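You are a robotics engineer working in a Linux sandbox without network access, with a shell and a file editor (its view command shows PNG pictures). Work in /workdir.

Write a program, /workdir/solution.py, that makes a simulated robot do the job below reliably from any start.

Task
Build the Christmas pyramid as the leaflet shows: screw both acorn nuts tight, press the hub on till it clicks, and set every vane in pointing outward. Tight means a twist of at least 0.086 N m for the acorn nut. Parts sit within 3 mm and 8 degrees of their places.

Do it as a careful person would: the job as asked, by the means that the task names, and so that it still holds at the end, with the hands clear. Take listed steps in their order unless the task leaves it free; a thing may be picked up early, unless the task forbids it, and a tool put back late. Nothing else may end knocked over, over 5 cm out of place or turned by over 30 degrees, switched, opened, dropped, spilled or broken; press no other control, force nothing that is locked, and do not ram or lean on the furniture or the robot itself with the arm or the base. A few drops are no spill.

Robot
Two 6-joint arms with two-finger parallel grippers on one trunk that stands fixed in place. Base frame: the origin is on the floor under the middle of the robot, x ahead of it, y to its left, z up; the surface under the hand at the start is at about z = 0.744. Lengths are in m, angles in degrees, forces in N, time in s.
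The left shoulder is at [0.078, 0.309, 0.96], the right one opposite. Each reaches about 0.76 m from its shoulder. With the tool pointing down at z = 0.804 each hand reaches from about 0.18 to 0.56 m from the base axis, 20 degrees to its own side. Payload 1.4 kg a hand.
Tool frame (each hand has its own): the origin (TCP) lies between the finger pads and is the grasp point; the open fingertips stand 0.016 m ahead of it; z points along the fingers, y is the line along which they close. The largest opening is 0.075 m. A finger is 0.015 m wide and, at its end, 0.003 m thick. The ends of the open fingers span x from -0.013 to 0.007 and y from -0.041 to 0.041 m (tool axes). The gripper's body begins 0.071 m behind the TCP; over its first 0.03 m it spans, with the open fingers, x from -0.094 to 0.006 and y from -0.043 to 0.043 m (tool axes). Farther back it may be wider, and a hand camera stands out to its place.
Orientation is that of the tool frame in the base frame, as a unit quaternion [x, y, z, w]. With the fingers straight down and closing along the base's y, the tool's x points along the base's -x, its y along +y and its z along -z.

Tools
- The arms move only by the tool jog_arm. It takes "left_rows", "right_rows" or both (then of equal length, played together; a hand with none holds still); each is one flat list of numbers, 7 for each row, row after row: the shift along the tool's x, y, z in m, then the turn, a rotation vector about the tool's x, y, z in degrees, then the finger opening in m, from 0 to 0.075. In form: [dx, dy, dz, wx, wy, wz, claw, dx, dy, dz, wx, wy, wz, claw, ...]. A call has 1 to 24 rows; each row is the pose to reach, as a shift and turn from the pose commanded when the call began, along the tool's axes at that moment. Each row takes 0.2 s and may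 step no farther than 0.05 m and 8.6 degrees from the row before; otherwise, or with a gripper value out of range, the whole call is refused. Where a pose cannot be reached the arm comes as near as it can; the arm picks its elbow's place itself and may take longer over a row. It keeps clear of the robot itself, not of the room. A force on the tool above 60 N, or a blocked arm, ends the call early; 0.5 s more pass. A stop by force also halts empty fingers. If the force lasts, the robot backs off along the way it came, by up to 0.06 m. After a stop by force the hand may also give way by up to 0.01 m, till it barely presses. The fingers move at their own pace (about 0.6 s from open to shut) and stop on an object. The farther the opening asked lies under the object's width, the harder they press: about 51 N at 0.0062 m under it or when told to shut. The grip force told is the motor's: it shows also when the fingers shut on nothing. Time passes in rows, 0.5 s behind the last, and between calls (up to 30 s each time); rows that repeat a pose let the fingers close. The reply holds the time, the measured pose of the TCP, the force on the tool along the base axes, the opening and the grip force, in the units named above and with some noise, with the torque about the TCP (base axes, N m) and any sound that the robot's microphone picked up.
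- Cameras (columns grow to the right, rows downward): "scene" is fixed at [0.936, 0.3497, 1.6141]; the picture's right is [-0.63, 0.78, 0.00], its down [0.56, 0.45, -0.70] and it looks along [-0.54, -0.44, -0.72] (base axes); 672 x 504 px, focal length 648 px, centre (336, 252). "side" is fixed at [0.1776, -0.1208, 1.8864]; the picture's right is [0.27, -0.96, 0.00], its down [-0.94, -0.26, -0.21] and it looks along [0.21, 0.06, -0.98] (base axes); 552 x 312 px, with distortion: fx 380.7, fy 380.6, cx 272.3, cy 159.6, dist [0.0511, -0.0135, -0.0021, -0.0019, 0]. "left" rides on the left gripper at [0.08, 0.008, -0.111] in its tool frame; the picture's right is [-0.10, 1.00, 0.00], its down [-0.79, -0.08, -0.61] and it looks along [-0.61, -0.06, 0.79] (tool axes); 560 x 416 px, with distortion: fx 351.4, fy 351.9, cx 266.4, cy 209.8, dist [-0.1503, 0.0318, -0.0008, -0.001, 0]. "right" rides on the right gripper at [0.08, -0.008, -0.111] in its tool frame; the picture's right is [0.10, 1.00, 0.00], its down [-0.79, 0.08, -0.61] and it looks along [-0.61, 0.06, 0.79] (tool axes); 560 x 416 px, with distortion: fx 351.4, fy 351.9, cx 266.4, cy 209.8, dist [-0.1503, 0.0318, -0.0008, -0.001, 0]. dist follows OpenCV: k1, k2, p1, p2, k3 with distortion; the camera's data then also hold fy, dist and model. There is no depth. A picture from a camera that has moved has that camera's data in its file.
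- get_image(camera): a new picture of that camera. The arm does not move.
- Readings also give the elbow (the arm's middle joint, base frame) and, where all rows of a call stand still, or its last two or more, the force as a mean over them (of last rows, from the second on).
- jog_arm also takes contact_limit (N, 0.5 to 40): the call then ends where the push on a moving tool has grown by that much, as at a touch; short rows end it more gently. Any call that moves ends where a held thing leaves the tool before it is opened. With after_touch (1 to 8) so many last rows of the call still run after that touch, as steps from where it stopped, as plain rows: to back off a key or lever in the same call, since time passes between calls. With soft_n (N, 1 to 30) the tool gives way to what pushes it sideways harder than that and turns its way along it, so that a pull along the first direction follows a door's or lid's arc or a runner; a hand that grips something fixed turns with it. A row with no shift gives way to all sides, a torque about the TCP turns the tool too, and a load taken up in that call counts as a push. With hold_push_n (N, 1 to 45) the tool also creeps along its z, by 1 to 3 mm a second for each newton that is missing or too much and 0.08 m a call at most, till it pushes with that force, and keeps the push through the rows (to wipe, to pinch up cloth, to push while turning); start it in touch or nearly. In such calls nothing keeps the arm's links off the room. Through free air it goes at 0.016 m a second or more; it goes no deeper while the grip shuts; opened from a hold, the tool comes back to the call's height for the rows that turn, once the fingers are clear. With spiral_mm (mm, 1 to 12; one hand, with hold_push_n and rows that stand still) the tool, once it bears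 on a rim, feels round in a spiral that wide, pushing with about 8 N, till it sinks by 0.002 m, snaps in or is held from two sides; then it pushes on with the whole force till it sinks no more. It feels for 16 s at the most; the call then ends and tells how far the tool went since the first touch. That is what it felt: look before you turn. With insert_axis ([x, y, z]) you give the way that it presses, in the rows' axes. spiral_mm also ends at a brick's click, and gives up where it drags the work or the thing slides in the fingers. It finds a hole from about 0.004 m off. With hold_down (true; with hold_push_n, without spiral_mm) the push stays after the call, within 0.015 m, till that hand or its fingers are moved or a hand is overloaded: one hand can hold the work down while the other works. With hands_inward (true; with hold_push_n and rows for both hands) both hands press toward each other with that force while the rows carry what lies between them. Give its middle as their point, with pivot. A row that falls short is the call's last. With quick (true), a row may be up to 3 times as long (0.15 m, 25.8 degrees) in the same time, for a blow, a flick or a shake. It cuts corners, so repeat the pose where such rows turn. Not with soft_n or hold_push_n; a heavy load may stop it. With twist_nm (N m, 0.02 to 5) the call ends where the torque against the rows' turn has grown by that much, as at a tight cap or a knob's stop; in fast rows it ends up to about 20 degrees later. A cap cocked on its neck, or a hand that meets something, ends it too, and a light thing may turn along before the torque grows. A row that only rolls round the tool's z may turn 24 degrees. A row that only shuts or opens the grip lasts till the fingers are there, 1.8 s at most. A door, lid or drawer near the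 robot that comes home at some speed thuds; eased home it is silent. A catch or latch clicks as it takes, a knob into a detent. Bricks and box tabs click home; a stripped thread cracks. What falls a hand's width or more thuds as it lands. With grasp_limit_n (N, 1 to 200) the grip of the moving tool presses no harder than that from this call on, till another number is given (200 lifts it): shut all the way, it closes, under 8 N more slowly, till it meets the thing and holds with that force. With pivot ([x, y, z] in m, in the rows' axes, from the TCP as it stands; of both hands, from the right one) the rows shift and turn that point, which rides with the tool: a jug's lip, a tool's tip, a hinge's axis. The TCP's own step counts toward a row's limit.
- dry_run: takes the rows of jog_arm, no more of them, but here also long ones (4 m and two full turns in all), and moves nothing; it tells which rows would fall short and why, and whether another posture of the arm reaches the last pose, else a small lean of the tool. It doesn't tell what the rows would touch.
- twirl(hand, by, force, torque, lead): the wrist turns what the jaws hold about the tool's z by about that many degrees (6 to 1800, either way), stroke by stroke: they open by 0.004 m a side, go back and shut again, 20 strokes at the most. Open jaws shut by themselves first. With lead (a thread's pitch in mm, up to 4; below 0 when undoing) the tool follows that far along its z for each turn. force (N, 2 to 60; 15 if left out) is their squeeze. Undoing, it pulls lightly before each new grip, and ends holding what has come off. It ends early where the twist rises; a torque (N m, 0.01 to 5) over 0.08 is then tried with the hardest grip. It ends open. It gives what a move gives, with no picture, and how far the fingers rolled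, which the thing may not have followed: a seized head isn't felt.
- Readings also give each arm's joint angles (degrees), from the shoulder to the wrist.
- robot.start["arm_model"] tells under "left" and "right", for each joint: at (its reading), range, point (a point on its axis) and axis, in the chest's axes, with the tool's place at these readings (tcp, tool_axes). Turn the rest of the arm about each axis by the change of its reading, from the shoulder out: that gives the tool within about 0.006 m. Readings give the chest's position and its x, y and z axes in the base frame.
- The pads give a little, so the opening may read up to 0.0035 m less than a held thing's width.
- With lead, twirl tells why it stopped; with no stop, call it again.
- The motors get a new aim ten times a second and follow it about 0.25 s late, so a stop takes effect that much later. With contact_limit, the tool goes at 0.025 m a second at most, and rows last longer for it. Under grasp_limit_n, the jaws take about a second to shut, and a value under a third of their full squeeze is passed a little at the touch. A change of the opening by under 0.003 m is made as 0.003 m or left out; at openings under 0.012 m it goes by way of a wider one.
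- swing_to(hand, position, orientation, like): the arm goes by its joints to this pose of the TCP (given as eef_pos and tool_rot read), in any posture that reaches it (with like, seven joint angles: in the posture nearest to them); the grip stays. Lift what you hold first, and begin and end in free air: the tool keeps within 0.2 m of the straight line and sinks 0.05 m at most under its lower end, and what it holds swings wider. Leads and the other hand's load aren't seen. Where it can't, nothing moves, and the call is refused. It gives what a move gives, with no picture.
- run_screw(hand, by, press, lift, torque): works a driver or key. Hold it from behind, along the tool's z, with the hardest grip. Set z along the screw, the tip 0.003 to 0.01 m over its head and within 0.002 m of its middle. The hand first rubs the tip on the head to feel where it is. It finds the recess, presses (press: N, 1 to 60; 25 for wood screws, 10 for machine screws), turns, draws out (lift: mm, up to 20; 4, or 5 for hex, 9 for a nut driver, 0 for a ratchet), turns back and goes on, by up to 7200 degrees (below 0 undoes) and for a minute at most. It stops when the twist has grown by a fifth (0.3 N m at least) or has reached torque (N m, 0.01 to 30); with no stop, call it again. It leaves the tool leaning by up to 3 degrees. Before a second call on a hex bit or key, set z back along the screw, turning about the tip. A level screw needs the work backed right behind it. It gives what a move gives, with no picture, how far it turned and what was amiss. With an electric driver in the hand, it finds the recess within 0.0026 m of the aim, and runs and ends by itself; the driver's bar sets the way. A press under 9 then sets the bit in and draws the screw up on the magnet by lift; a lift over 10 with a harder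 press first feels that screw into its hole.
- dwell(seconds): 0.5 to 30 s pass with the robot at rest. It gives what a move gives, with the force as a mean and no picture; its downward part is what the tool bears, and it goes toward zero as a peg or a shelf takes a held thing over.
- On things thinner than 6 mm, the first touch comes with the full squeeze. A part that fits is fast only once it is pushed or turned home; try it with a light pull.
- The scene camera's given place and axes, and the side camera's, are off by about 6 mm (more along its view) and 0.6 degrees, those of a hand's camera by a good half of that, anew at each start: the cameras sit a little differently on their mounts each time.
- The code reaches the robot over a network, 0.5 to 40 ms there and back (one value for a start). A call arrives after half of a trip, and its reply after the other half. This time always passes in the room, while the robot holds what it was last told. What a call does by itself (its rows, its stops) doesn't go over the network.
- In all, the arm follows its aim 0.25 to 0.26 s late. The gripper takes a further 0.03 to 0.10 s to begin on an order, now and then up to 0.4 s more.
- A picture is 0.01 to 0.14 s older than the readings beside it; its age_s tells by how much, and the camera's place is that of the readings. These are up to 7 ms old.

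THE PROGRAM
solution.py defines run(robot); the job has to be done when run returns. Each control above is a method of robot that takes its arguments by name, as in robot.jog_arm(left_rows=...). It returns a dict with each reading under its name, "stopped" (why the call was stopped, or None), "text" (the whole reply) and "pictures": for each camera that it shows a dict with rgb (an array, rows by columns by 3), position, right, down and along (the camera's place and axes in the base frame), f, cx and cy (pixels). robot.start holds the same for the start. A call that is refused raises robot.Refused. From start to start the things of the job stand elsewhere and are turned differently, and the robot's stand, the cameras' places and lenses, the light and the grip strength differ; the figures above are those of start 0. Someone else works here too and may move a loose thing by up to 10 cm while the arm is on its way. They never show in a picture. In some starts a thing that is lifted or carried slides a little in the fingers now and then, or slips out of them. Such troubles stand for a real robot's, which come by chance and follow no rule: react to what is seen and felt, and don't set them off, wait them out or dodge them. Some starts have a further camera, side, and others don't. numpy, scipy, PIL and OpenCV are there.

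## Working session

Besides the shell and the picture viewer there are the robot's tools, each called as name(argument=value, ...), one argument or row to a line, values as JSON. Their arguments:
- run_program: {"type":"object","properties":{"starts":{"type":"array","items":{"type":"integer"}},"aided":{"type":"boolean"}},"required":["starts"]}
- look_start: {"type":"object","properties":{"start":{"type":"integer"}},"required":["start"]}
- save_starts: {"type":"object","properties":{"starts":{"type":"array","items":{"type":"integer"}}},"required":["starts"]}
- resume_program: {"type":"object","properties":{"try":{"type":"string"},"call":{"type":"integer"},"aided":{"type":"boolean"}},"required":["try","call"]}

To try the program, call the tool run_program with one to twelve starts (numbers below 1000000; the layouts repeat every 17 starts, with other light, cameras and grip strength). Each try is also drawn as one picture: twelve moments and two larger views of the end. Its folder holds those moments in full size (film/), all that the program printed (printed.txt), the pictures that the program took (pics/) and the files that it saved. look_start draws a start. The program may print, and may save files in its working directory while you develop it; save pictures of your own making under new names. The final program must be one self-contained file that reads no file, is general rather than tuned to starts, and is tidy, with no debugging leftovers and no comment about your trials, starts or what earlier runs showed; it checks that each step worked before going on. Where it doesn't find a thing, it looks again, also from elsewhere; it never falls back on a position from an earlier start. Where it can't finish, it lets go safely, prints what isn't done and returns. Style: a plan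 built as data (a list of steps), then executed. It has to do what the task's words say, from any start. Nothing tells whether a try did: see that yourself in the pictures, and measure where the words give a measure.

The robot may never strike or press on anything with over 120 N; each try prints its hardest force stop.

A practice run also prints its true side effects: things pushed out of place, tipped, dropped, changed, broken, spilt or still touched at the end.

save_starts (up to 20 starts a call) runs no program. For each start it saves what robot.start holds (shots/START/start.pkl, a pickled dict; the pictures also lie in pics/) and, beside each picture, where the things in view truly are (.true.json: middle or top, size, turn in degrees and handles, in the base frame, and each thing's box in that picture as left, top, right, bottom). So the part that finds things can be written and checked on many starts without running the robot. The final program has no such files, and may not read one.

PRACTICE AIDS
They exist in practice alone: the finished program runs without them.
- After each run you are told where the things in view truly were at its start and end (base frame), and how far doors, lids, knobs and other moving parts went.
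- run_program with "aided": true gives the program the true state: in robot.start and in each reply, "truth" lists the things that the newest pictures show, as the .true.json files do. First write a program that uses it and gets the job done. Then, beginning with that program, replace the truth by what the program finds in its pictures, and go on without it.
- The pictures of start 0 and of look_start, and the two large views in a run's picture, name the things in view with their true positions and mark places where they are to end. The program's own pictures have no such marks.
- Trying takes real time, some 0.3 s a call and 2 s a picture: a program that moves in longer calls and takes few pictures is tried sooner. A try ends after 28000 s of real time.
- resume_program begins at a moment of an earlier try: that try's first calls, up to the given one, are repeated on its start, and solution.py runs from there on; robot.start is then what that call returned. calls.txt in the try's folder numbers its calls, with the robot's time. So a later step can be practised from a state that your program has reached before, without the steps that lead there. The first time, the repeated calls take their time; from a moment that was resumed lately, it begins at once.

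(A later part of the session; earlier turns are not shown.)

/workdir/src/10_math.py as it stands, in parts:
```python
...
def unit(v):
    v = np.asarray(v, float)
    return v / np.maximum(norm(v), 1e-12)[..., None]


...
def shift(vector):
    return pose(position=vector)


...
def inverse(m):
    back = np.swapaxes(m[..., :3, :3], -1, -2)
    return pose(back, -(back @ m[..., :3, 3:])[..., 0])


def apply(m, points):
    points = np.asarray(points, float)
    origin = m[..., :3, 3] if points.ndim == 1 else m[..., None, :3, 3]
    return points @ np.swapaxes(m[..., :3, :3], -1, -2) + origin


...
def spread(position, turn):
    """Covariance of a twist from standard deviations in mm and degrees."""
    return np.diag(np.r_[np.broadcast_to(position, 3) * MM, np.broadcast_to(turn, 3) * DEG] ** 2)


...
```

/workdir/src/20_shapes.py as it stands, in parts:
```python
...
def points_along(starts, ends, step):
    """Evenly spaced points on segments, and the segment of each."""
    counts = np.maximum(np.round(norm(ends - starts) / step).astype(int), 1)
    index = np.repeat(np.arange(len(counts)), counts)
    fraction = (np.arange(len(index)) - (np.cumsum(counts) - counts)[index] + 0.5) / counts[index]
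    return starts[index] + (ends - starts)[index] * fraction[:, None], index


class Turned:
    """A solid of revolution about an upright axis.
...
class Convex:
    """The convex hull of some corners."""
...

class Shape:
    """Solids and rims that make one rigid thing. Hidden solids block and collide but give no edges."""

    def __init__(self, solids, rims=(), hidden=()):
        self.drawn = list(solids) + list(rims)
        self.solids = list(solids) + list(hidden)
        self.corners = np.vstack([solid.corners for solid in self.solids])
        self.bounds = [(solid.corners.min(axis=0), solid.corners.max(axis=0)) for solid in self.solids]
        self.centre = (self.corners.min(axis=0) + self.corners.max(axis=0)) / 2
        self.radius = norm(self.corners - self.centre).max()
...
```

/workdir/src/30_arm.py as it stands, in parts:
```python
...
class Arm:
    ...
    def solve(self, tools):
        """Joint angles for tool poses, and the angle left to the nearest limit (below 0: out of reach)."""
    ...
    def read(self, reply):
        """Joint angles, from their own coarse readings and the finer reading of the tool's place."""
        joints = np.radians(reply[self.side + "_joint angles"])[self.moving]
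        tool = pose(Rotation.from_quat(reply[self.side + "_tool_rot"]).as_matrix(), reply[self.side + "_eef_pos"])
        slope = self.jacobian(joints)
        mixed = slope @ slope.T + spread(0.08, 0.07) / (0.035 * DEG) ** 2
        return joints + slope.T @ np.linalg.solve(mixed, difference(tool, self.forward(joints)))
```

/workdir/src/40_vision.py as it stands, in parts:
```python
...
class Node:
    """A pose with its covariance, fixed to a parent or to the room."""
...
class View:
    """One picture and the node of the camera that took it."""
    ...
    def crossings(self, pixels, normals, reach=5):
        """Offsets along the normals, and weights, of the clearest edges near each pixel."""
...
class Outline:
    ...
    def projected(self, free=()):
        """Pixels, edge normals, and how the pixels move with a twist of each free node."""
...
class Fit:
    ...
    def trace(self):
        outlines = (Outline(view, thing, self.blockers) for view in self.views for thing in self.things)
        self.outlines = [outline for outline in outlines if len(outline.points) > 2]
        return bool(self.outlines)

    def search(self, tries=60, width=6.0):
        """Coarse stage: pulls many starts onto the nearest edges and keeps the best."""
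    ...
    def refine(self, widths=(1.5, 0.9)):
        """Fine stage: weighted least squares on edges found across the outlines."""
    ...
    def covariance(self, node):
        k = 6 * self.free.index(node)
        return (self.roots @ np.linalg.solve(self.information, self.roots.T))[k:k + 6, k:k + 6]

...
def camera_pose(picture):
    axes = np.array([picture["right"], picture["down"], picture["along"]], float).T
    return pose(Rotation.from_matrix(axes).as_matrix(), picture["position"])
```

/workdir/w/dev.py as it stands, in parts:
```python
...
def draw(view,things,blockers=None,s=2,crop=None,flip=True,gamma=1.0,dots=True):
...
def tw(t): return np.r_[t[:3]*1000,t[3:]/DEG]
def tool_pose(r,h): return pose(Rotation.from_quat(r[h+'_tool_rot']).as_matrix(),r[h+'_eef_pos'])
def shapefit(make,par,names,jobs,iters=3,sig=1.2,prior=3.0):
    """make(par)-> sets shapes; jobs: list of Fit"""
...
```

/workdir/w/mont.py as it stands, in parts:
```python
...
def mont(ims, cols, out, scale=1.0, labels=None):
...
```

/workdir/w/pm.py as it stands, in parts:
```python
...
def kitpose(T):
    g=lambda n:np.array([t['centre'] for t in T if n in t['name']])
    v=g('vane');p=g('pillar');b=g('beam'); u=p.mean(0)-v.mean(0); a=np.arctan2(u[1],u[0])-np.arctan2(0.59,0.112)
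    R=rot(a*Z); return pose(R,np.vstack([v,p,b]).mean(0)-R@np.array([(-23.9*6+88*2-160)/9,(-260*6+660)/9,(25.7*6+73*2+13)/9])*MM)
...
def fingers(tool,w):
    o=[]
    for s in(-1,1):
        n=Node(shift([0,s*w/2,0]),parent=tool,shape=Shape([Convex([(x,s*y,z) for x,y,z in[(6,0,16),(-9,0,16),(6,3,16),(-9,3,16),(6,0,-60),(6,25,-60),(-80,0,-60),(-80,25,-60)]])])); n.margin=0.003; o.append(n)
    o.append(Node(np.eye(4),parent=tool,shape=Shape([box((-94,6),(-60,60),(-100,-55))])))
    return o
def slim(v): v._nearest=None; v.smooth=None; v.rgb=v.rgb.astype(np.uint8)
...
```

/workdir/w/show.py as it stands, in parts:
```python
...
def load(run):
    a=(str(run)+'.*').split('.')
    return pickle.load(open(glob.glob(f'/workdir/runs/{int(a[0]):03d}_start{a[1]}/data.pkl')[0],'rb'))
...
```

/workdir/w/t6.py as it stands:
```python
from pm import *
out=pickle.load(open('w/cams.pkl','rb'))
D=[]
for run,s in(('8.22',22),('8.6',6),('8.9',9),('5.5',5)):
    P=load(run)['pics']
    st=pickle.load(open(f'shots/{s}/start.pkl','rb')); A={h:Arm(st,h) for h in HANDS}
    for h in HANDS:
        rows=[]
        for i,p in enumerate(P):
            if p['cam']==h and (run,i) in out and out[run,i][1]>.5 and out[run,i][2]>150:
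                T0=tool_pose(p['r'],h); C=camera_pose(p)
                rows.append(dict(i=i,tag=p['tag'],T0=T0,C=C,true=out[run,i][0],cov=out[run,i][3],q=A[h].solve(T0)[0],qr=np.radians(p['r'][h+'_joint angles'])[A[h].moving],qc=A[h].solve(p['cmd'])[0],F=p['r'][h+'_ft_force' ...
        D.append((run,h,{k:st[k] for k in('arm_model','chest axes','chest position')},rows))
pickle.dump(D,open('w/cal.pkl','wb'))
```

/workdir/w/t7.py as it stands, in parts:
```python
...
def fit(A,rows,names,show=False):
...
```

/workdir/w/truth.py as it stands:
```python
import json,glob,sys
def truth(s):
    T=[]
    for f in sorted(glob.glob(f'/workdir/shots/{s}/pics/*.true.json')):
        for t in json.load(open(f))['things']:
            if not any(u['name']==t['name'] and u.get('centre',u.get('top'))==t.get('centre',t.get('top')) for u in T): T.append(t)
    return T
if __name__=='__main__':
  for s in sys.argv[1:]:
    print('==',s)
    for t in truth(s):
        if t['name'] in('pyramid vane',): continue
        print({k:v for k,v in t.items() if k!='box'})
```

View /workdir/w/a.png

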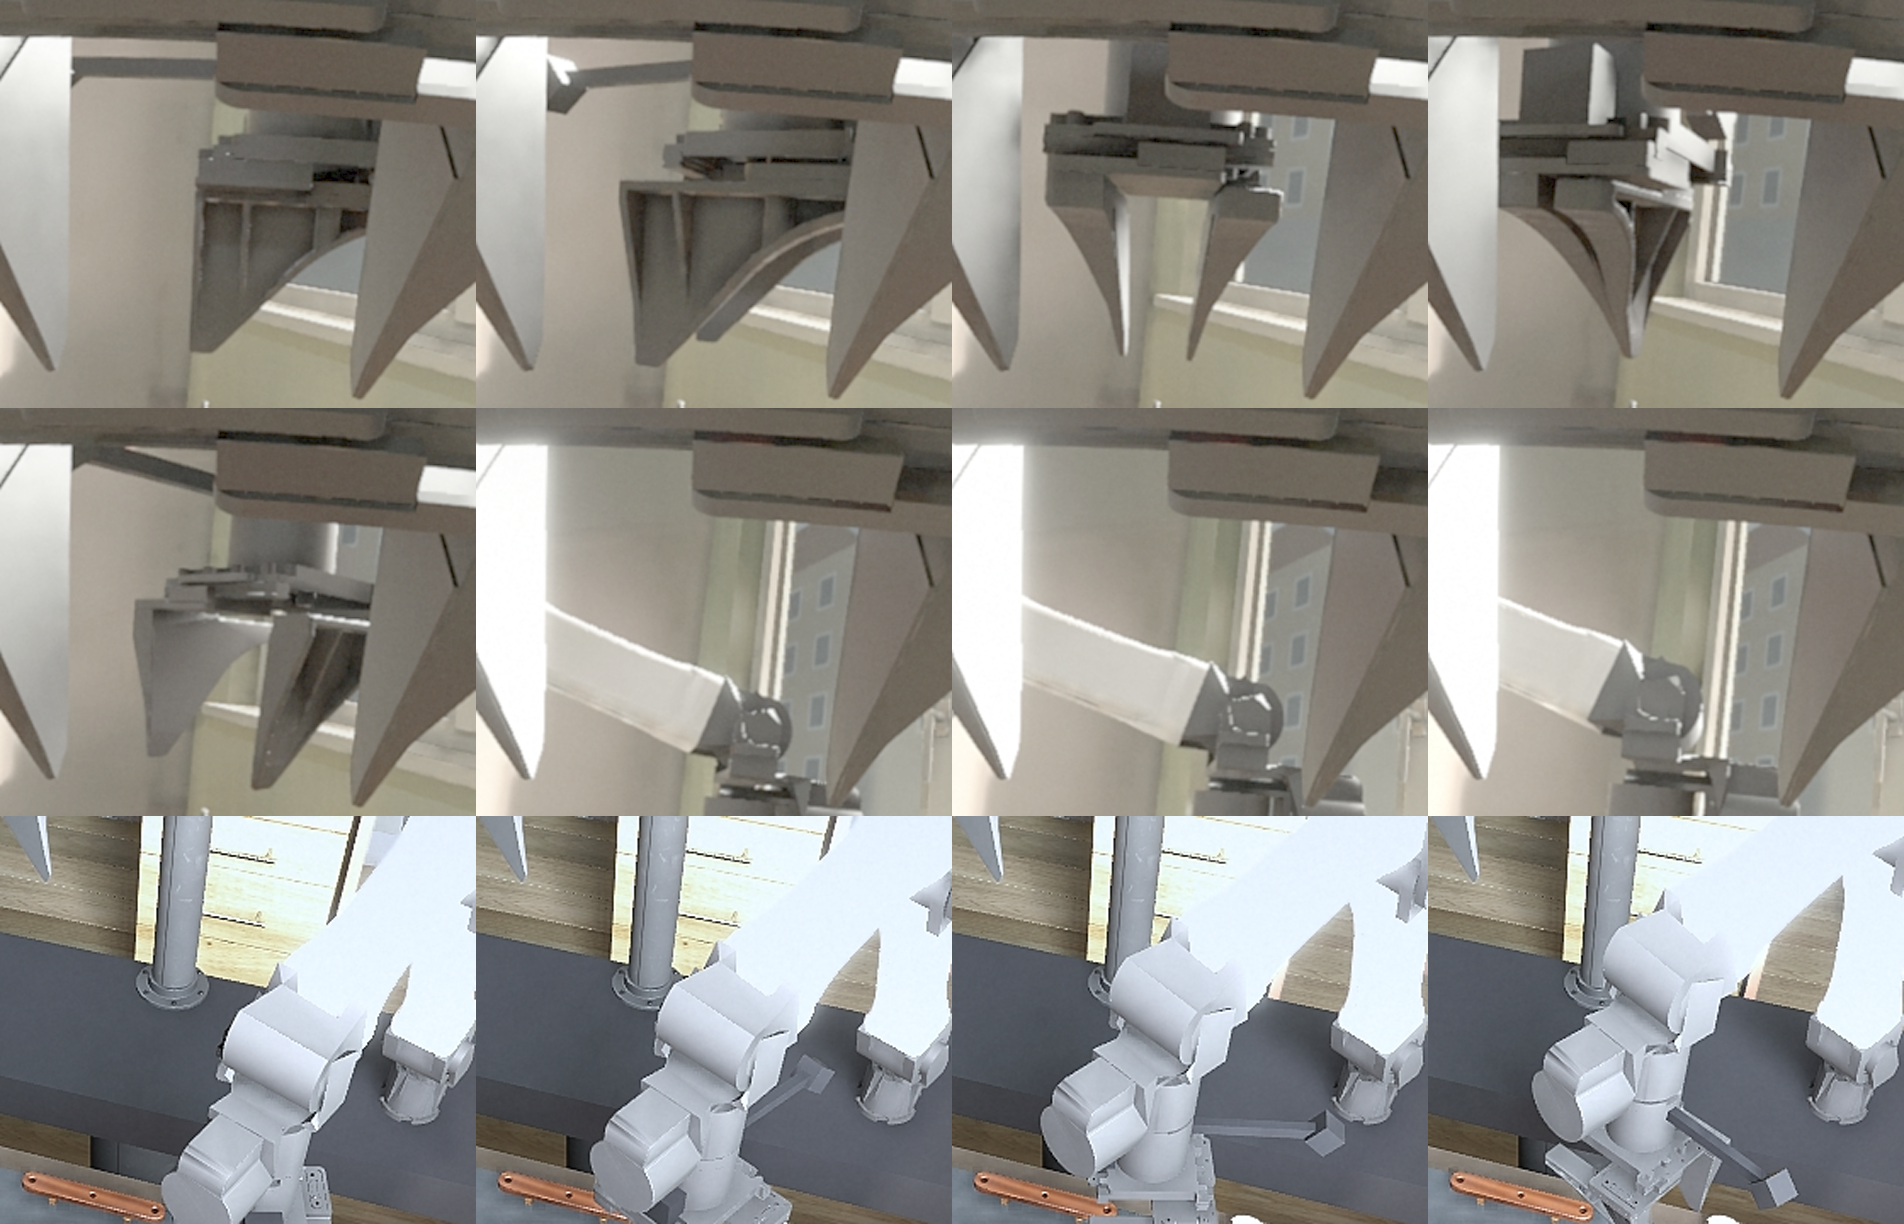

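```bash
cd /workdir && python3 - <<'EOF'
s=open('src/20_shapes.py').read()
s=s.replace('''class Shape:
''','''class Line:
    """An edge that runs through the given corners."""

    def __init__(self, corners):
        self.corners = np.asarray(corners, float) * MM

    def edges(self, eye, step):
        points, index = points_along(self.corners[:-1], self.corners[1:], step)
        return points, unit(np.diff(self.corners, axis=0))[index]


class Shape:
''')
open('src/20_shapes.py','w').write(s)
EOF
cat > w/t13.py <<'EOF'
from pm import *
fp=dict(z0=16,f0=6,b0=-4,i0=0,o0=2,z1=-10,f1=6,b1=-28,i1=.8,o1=8,z2=-45,f2=6,b2=-60,i2=2,o2=27)
FN=[]
def mkf(p):
    for n in FN:
        s=n.sgn; S=[[p[k+str(j)] for k in'zfbio'] for j in range(3)]
        sol=[Convex([(x,s*y,z) for z,f,b,i,o in S[j:j+2] for x in(f,b) for y in(i,o)]) for j in(0,1)]
        z,f,b,i,o=S[0]
        n.shape=Shape([],[Line([(f,s*o,z) for z,f,b,i,o in S]),Line([(f,s*i,z) for z,f,b,i,o in S]),Line([(f,s*i,z)]+[(b,s*i,z) for z,f,b,i,o in S[:2]])],sol)
def fing(tool,w):
    o=[]
    for s in(-1,1):
        n=Node(shift([0,s*w/2,0]),parent=tool); n.sgn=s; o.append(n); FN.append(n)
    return o
jobs=[]
def own(p,r,h):
    cam=Node(inverse(tool_pose(r,h))@camera_pose(p),spread(3,.35)); v=View(p,cam); f=fing(None,r[h+'_gripper_width']); mkf(fp)
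    F=Fit([v],f,[cam],f).search(60,8).refine((3,1.5)); slim(v); jobs.append(F)
for s in range(24):
    st=pickle.load(open(f'shots/{s}/start.pkl','rb'))
    for h in HANDS: own(st['pictures'][h],st,h)
n1=len(jobs)
for run in('9.22','9.0','8.6','8.9'):
    P=load(run)['pics']
    for p in P:
        if p['tag']=='grip':
            tool=Node(tool_pose(p['r'],'left'),spread(15,4)); v=View(p,Node(camera_pose(p))); f=fing(tool,p['r']['left_gripper_width']); mkf(fp)
            F=Fit([v],f,[tool],f+fingers(Node(tool_pose(p['r'],'right')),.075)).search(300,6).refine((3,1.5)); slim(v)
            if F.quality>.4: jobs.append(F)
n2=len(jobs)
P=load('5.5')['pics']
for i in(41,42,43,44): own(P[i],P[i]['r'],'left')
nm=[k for k in fp if k not in('b2','z0')]
shapefit(mkf,fp,nm,jobs,4,3);shapefit(mkf,fp,nm,jobs,5,1.3)
d=np.array([tw(F.roots@F.state) for F in jobs[:n1]]); print(d[::2].mean(0),d[1::2].mean(0),d.std(0),np.array([F.quality for F in jobs]))
print(np.sqrt(np.diag(jobs[0].covariance(jobs[0].free[0])))*1000)
mont([draw(F.views[0],F.things,s=1.2,gamma=.6) for F in jobs[:4]+jobs[-3:-1]],3,'w/b.png')
mont([draw(F.views[0],F.things,F.blockers,s=2.1,gamma=.6,crop=(apply(F.free[0].pose,[-.01,0,-.02]),80)) for F in jobs[n1:n1+6]],6,'w/c.png')
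cv2.imwrite('w/a.png',np.vstack([cv2.imread('w/b.png'),cv2.imread('w/c.png')]))
EOF
time python3 w/t13.py
```

```text
f0=7.10(0.42,+0.24) b0=-4.45(0.43,+0.26) i0=-0.97(0.05,-0.13) o0=2.12(0.07,-0.19) z1=-15.09(0.19,-0.23) f1=8.03(0.41,+0.15) b1=-34.14(0.45,-0.19) i1=0.48(0.05,-0.04) o1=7.63(0.07,+0.12) z2=-46.80(2.64,-0.49) f2=8.97(0.43,-0.04) i2=2.11(0.14,+0.06) o2=23.50(1.43,-0.95) q 0.634
f0=6.69(0.42,-0.00) b0=-4.48(0.44,-0.01) i0=-0.72(0.05,-0.00) o0=2.40(0.08,-0.01) z1=-10.20(0.24,+0.03) f1=7.31(0.42,-0.01) b1=-29.14(0.47,+0.08) i1=0.24(0.05,-0.00) o1=6.62(0.08,-0.00) z2=-48.13(2.77,-0.01) f2=7.62(0.42,+0.01) i2=2.44(0.18,-0.01) o2=22.06(1.14,-0.02) q 0.724
[-0.48  0.15  2.3  -0.03 -0.02 -0.04] [ 0.92 -0.08  1.65  0.05 -0.02  0.  ] [3.64 2.01 3.39 0.21 0.15 0.2 ] [0.57 0.67 0.76 0.72 0.54 0.66 0.71 0.71 0.68 0.78 0.68 0.72 0.69 0.65 0.59 0.47 0.53 0.64 0.69 0.7  0.72 0.79 0.81 0.78 0.67 0.55 0.64 0.75 0.73 0.68 0.79 0.8  0.62 0.58 0.66 0.75 0.57 0.54 0.64
 0.67 0.69 0.84 0.62 0.75 0.64 0.66 0.7  0.65 0.88 0.88 0.84 0.79 0.8  0.81 0.62 0.96 0.87 0.81 0.86 0.87 0.86 0.76 0.94 0.85 0.82 0.9  0.85 0.83 0.71 0.84 0.88 0.76 0.71 0.7  0.65 0.71 0.74 0.71
 0.51]
[0.28 0.48 0.31 1.99 2.95 3.19]
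real	0m52.144s
user	0m51.271s
sys	0m0.800s
```

View /workdir/w/a.png

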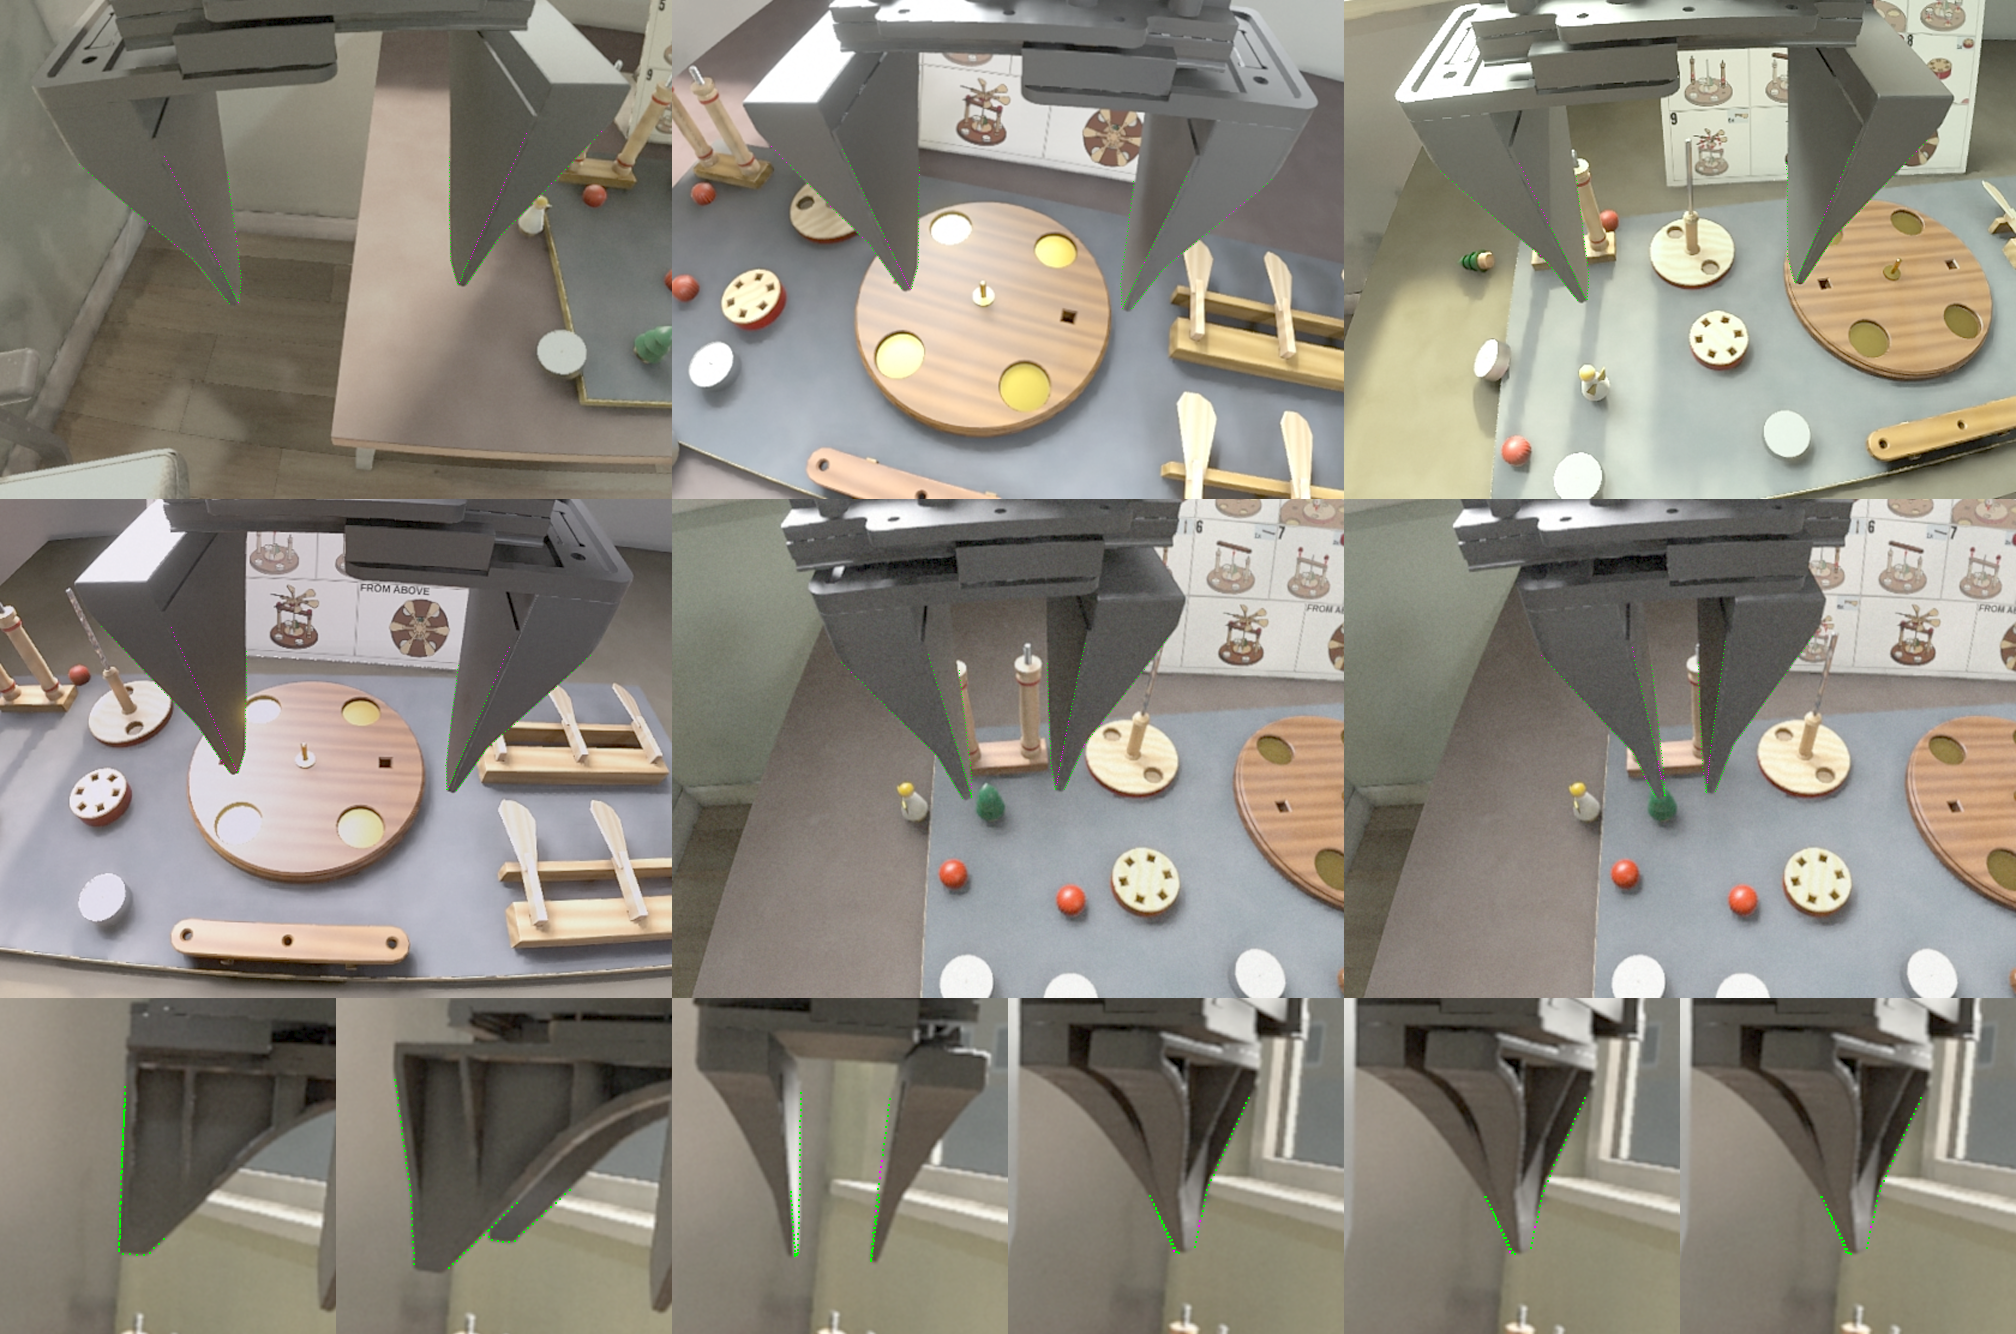

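```bash
cd /workdir && cat > src/50_parts.py <<'EOF'


# ---------------------------------------------------------------------------
# The kit, in millimetres. Each part's origin is the middle of its lowest face
# as it stands in the pyramid. The kit's own origin is under the base's pin,
# with x toward the leaflet.
# ---------------------------------------------------------------------------

BOARD_X, BOARD_Y, BOARD_THICKNESS = (-179.6, 138.4), (-399.1, 399.1), 12
BASE_RADIUS, BASE_TOP, WASHER_TOP, PIN_TOP = 108.9, 16.5, 20, 40
CUPS = [(x * 65.4, y * 51.1) for x in (1, -1) for y in (-1, 1)]
CUP_DEPTH = 5
PILLAR_SPAN, TENON, SHOULDER, STUD_TOP = 74, 12, 124, 142
DISC_TOP, RECESS_SPAN, RECESS_DEPTH, SPINDLE_TOP = 9.3, 31, 6, 157
BEAM_TOP = 10
HUB_TOP, HUB_BORE, SOCKET_SPAN, PEG = 16, 11, 19, 12
RACK_PEGS = [(x, y, 10.1) for x in (-145, 5) for y in (-180, -260, -340)]
STAND_HOLES = [(89, 300, 2), (89, 360, 2)]
BATTENS = (-159, 0, 8)


def base_shape():
    pin = Turned([(8.8, BASE_TOP), (8.8, WASHER_TOP, 1), (2.3, WASHER_TOP), (2.3, PIN_TOP)])
    rims = [Rim((0, 0, BASE_TOP), BASE_RADIUS)] + [Rim((x, y, BASE_TOP), 19.5) for x, y in CUPS]
    rims += [Rim((0, side * PILLAR_SPAN, BASE_TOP), 5.5, 0) for side in (-1, 1)]
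    return Shape([pin], rims, [Turned([(112, 0), (112, 12), (BASE_RADIUS, BASE_TOP)], paint="wood")])


def tray_shape():
    bars = [box((x + a, x + b), (-354.5, -165.5), (0, 21.4)) for x in (-145, 5) for a, b in ((-14.1, 14.5), (38.8, 46.6))]
    battens = [box((-176, -142), (y - 4, y + 4), (0, 7.5)) for y in (-40, 40)]
    return Shape([box(BOARD_X, BOARD_Y, (-BOARD_THICKNESS, 0)), box((73.8, 105.2), (284.3, 375.7), (0, 13.6))] + bars,
                 hidden=battens)


def carousel_shape():
    disc = Turned([(46.1, 0), (46.1, DISC_TOP, 1)], paint="wood")
    column = Turned([(8, DISC_TOP), (6.45, 12.5), (6.45, 54), (7.3, 56.5), (4.5, 60), (2.4, 60), (2.4, SPINDLE_TOP)])
    return Shape([disc, column], [Rim((side * RECESS_SPAN, 0, DISC_TOP), 9.3) for side in (-1, 1)])


def spruce_shape():
    tiers = [(13.3, 9, 1), (7, 20.3), (11.35, 20.3, 1), (5.8, 31.5), (9, 31.5, 1), (0.3, 48.8)]
    return Shape([Turned([(8.95, 0), (8.95, 9)], paint="wood"), Turned(tiers, paint="green")])


def angel_shape():
    head = [(6.9 * np.cos(a * DEG), 41.3 + 6.9 * np.sin(a * DEG)) for a in (-60, -25, 10, 40, 70, 90)]
    return Shape([Turned([(8.95, 0), (8.95, 9.2)], paint="wood"), Turned([(12.6, 9.2, 1), (5.8, 34.4)], paint="white"),
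                  Turned(head, paint="wood")])


def light_shape():
    return Shape([Turned([(18.9, 0), (18.9, 15.9, 1)], paint="white")])


def pillar_shape():
    turned = [(10.5, TENON), (10.5, 16), (7.8, 20), (9.8, 24, 1), (9.8, 27.5, 1), (7.8, 32), (8.9, 52), (8.1, 104.3),
              (9.9, 108.3, 1), (9.9, 112, 1), (7.8, 116), (10.5, 120), (10.5, SHOULDER, 1)]
    return Shape([box((-5, 5), (-5, 5), (0, TENON)), Turned(turned, paint="wood"),
                  Turned([(2.7, SHOULDER), (2.7, STUD_TOP - 1), (1.7, STUD_TOP)])])


def beam_shape():
    ends = [(12.25 * np.sin(a), side * (PILLAR_SPAN + 12.25 * np.cos(a)), z)
            for a in np.linspace(-np.pi / 2, np.pi / 2, 7) for side in (-1, 1) for z in (0, BEAM_TOP)]
    holes = [Rim((0, y, BEAM_TOP), radius) for y, radius in ((-PILLAR_SPAN, 3.7), (0, 3.2), (PILLAR_SPAN, 3.7))]
    return Shape([Convex(ends, "wood")], holes)


def nut_shape():
    return Shape([Turned([(11.25, 0), (11.7, 10.3), (9.85, 14.2), (5.4, 18), (2.5, 19.6), (0, 20)], paint="red")])


def hub_shape():
    sockets = [Rim((SOCKET_SPAN * np.cos(a), SOCKET_SPAN * np.sin(a), 15.1), 3.3, a) for a in np.arange(6) * np.pi / 3]
    return Shape([Turned([(27, 0), (27, 15.1, 1)], paint="wood")], sockets)


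def vane_shape():
    outline = [(34.5, 7.15), (84.05, 20.95), (94.05, 14), (97, 0.5)]
    blade = np.array([(x, side * y, z) for x, y in outline for side in (-1, 1) for z in (-0.7, 0.7)])
    return Shape([box((-3, 3), (-3, 3), (0, PEG)), box((-3.7, 47.8), (-3.45, 3.45), (PEG, 24.4), "wood"),
                  Convex(blade @ rot(27.3 * DEG * X).T + [0, 0, 20.5], "wood", crease=100)])
EOF
cat > w/t14.py <<'EOF'
from pm import *
out=pickle.load(open('w/cams.pkl','rb'))
import t7
SH={n:globals()[n+'_shape']() for n in('base','tray','vane','pillar','beam')}
for run,s in(('8.22',22),('8.6',6),('8.9',9)):
    P=load(run)['pics']; K=kitpose(truth(s))@shift([-.001,0,0])
    W=[Node(K@shift(np.array(p)*MM),shape=SH[n]) for n,p in[('base',(0,0,0)),('tray',(0,0,0)),('beam',BATTENS)]+[('vane',p) for p in RACK_PEGS]+[('pillar',p) for p in STAND_HOLES]]
    for i,p in enumerate(P):
        if (run,i) in out:
            h=p['cam']; cam=Node(out[run,i][0],spread(6,1)); tool=Node(inverse(camera_pose(p))@tool_pose(p['r'],h),parent=cam)
            v=View(p,cam,fingers(tool,p['r'][h+'_gripper_width'])); F=Fit([v],W,[cam],W).search(30,4).refine()
            out[run,i]=(cam.pose,F.quality,F.count,F.covariance(cam),out[run,i][4])
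pickle.dump(out,open('w/cams.pkl','wb'))
EOF
python3 w/t14.py && python3 w/t6.py && cat > w/t8.py <<'EOF'
from t7 import *
D=D[:6]
full='off mount basep baser gain sag lash glash len sin sin2'.split()
for drop in ['','sin sin2','sin2 gain','sin sin2 gain','sin sin2 gain len','sin sin2 gain len glash','sin sin2 len glash sag']:
    names=[n for n in full if n not in drop.split()]
    E=[fit(Arm(st,h),rows,names) for run,h,st,rows in D]
    print(f'-{drop:30s}',np.array([e[1] for e in E]),np.median(np.abs(np.vstack([e[0] for e in E])),0)*1.48)
for run,h,st,rows in D:
    print(run,h); e,_=fit(Arm(st,h),rows,'off mount basep baser sag lash glash'.split(),h=='right')
    if h=='right' and run!='8.22':
        for r,x in zip(rows,e):
            if r['tag']=='fine':print(r['i'],x,(r['qc']-r['q'])[0]/DEG//.01,r['q'][0]/DEG//.01)
R=[r for d in D for r in d[3] if r['tag']=='cal']; e=np.array([r['qc']-r['q'] for r in R])/DEG; g=np.array([r['g'] for r in R])
for k in range(6): print(k,np.polyfit(np.abs(g[:,k if k in(1,2,3) else 1]),np.abs(e[:,k]),1),np.abs(e[:,k]).mean(),np.abs(e[:,k]).std(),e[:,k].mean(),g[:,k].min(),g[:,k].max())
for d in D: print(np.abs([r['qc']-r['q'] for r in d[3] if r['tag']=='cal']).mean(0)/DEG)
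EOF
python3 w/t8.py | sed 's/relsd.*//'
```

```text
-                               [1.22 2.09 1.14 1.34 1.24 2.96] [0.37 0.44 0.34 0.07 0.08 0.08]
-sin sin2                       [1.27 2.12 1.16 1.42 1.34 3.34] [0.4  0.43 0.35 0.07 0.09 0.08]
-sin2 gain                      [1.25 2.04 1.21 1.36 1.28 3.26] [0.39 0.43 0.33 0.07 0.09 0.08]
-sin sin2 gain                  [1.34 2.14 1.34 1.47 1.33 3.42] [0.43 0.45 0.32 0.08 0.1  0.09]
-sin sin2 gain len              [1.35 2.21 1.41 1.41 1.39 4.59] [0.47 0.5  0.38 0.08 0.1  0.09]
-sin sin2 gain len glash        [1.55 2.24 1.4  1.87 1.47 4.77] [0.52 0.55 0.37 0.09 0.1  0.1 ]
-sin sin2 len glash sag         [1.54 3.09 1.46 1.89 1.76 3.86] [0.52 0.48 0.41 0.09 0.12 0.09]
8.22 left
8.22 right
     off [ 0.3  -0.38  0.36  2.83  0.73 -1.02]  
     mount [ 3.86 -0.64 -2.25  0.2  -0.34 -0.03]  
     basep [13.12  1.16 -3.47]  
     baser [-0.12 -0.68]  
     sag [0.   0.06 0.03 0.69 0.74 0.03]  
     lash [-0.19 -0.04 -0.01 -0.03 -0.04 -0.05]  
     glash [ 0.   -0.01  0.01  0.06  0.07  0.09]  
8.6 left
8.6 right
     off [-0.49 -0.19  0.4  -1.02 -0.87  1.68]  
     mount [ 1.22 -2.11  1.01 -0.07 -0.07  0.14]  
     basep [-2.55 -0.22 -0.12]  
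     baser [-0.07 -0.52]  
     sag [0.   0.05 0.01 0.33 0.28 0.03]  
     lash [-0.19 -0.04 -0.01 -0.03 -0.06 -0.02]  
     glash [ 0.   -0.    0.01  0.14  0.09  0.06]  
32 [-0.13 -0.26  0.28  0.02  0.02 -0.02] -30.0 3115.0
33 [ 0.05 -0.07 -0.11  0.03 -0.01  0.03] -9.0 3121.0
34 [-0.05 -0.71 -0.1  -0.01  0.02 -0.1 ] 7.0 3279.0
35 [ 0.08 -0.12  0.08  0.01 -0.01  0.07] -22.0 3120.0
36 [ 0.16 -0.59  0.07 -0.02 -0.03  0.01] 2.0 3141.0
37 [ 0.14 -0.27  0.59  0.03 -0.09  0.09] -34.0 3096.0
38 [ 0.06 -0.25 -0.18 -0.02 -0.03  0.06] 15.0 3144.0
39 [-0.15 -0.49  0.06  0.05  0.01  0.01] 11.0 3169.0
40 [-0.56  0.09  0.12  0.02  0.02  0.04] 0.0 3158.0
41 [-0.43  0.56 -0.19 -0.04  0.01  0.11] -13.0 3113.0
42 [-0.39 -0.09  0.02 -0.   -0.    0.04] 21.0 3176.0
43 [-0.05  0.01 -0.15 -0.    0.02  0.06] -31.0 3127.0
8.9 left
8.9 right
     off [-0.14  0.42  0.38  4.22 -0.58 -1.63]  
     mount [-2.19  2.64  3.44  0.2  -0.32 -0.2 ]  
     basep [21.6  -0.08 -0.75]  
     baser [ 0.89 -1.23]  
     sag [0.   0.05 0.12 0.15 0.55 0.01]  
     lash [-0.2  -0.05 -0.01 -0.   -0.07 -0.07]  
     glash [0.   0.01 0.01 0.14 0.14 0.01]  
32 [-1.27 -0.64  0.3  -0.11 -0.11 -0.86] 9.0 1185.0
33 [-1.07 -0.64  1.49 -0.2  -0.01 -0.35] 21.0 1248.0
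34 [-1.21 -1.56  0.35 -0.09 -0.09 -0.85] -4.0 1245.0
35 [-1.25  0.14  0.53 -0.14 -0.05 -0.83] -4.0 1220.0
36 [-0.97 -0.24  1.4  -0.13  0.04 -0.3 ] -26.0 1197.0
37 [-1.47 -0.5   0.7  -0.09  0.02 -0.17] -21.0 1083.0
38 [-1.73  0.07  1.04 -0.11 -0.   -0.39] -10.0 1086.0
39 [-1.41 -0.96  0.63 -0.16  0.01 -0.5 ] 22.0 1178.0
40 [-0.92 -1.92  0.64 -0.09 -0.1  -0.91] -6.0 1184.0
41 [-1.26 -0.93  1.32 -0.1   0.06 -0.25] -5.0 1171.0
42 [-1.53 -0.44  0.7  -0.12  0.03 -0.19] -16.0 1156.0
43 [-1.   -1.09  1.35 -0.1  -0.02 -0.46] 4.0 1185.0
0 [-0.    0.25] 0.21907992112261707 0.12882280124703052 0.02106651368564369 0.0 0.0
1 [0.03 0.35] 0.5700033782668729 0.2635267179395105 -0.07540712564427982 2.0091146801266864 12.481594759746015
2 [0.04 0.22] 0.4374461617729173 0.3162597433644628 -0.01328047736057846 3.912776289737949 5.589971157738739
3 [0.2  0.27] 0.31524858932003286 0.23744549141123836 -0.029900799098069156 -0.7546052577713691 0.623660616405826
4 [-0.01  0.41] 0.3591161163389139 0.16000313007124203 0.009005287511874068 -0.26642241246489323 0.32400196231135203
5 [-0.01  0.4 ] 0.30325903973836077 0.15816498495952147 0.013575765233103266 -0.016897577046863052 0.014840228609509322
[0.17 0.47 0.44 0.34 0.28 0.33]
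[0.23 0.46 0.35 0.23 0.39 0.36]
[0.24 0.64 0.47 0.37 0.38 0.19]
[0.21 0.64 0.41 0.31 0.34 0.26]
[0.23 0.7  0.56 0.32 0.36 0.31]
[0.24 0.53 0.4  0.32 0.4  0.36]
```

```bash
cd /workdir && cat > w/t15.py <<'EOF'
from pm import *
out=pickle.load(open('w/cams.pkl','rb'))
SH={n:globals()[n+'_shape']() for n in('base','tray','vane','pillar','beam')}
for run,s in(('8.22',22),('8.6',6),('8.9',9)):
  P=load(run)['pics']; K=kitpose(truth(s))@shift([-.001,0,0])
  W=[Node(K@shift(np.array(p)*MM),shape=SH[n],name=n) for n,p in[('base',(0,0,0)),('tray',(0,0,0)),('beam',BATTENS)]+[('vane',p) for p in RACK_PEGS]+[('pillar',p) for p in STAND_HOLES]]
  for h in HANDS:
    H=np.eye(11)*1e-3;g=np.zeros(11)
    for i,p in enumerate(P):
        if (run,i) in out and p['cam']==h and p['tag']=='cal':
            cam=Node(out[run,i][0],spread(30,5)); tool=Node(inverse(camera_pose(p))@tool_pose(p['r'],h),parent=cam)
            v=View(p,cam,fingers(tool,p['r'][h+'_gripper_width'])); F=Fit([v],W,[cam],W); F.trace(); A=[];B=[];O=[];Wt=[]
            for o in F.outlines:
                px,nr,mo=o.projected([cam,W[0]]); off,w=v.crossings(px,nr); m=np.einsum('ni,nik->nk',nr,mo); A.append(m[:,:6]@F.roots); u=px-v.centre; r2=np.sum(u**2,1)/351**2
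                B.append(np.c_[nr*u*.01,nr,np.sum(nr*u,1)*r2*.01,m[:,6:9]*MM,m[:,9:]*DEG]);O.append(off);Wt.append(w)
            A,B,off,w=map(np.vstack,(A,B,O,Wt))
            l=w*np.exp(-.5*(off/1.3)**2); sh=l/(l.sum(1,keepdims=True)+.25); Ww=sh.sum(1); b=(sh*off).sum(1)
            AA=(A.T*Ww)@A+np.eye(6); AB=(A.T*Ww)@B
            H+=(B.T*Ww)@B-AB.T@np.linalg.solve(AA,AB); g+=B.T@b-AB.T@np.linalg.solve(AA,A.T@b); pp=p
    print(run,h,np.linalg.solve(H,g),np.sqrt(np.diag(np.linalg.inv(H)))[:5],pp['f'],pp['cx'])
EOF
python3 w/t15.py
```

```text
8.22 left [ 0.03  0.1  -0.77  0.91 -0.01  0.26 -0.11 -0.29 -0.02  0.1   0.08] [0.07 0.07 0.26 0.33 0.05] 351.4 266.4
8.22 right [0.05 0.09 0.3  0.17 0.03 0.22 0.45 0.01 0.15 0.01 0.08] [0.06 0.06 0.17 0.33 0.03] 351.4 266.4
8.6 left [-0.56 -0.71 -0.11 -0.06  0.17 -0.24  0.1   0.26  0.07 -0.01  0.03] [0.07 0.09 0.21 0.4  0.04] 351.4 266.4
8.6 right [-0.08  0.01 -0.4  -0.88 -0.04 -0.16 -0.02  0.3   0.22 -0.01  0.09] [0.05 0.05 0.16 0.32 0.03] 351.4 266.4
8.9 left [-0.26 -0.42 -0.3   0.41 -0.09  0.37 -0.26 -0.2  -0.22  0.13  0.07] [0.11 0.11 0.35 0.5  0.07] 351.4 266.4
8.9 right [-0.03  0.04 -0.03  0.3  -0.08  0.22  0.32  0.26  0.13  0.07  0.05] [0.06 0.06 0.16 0.32 0.04] 351.4 266.4
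```

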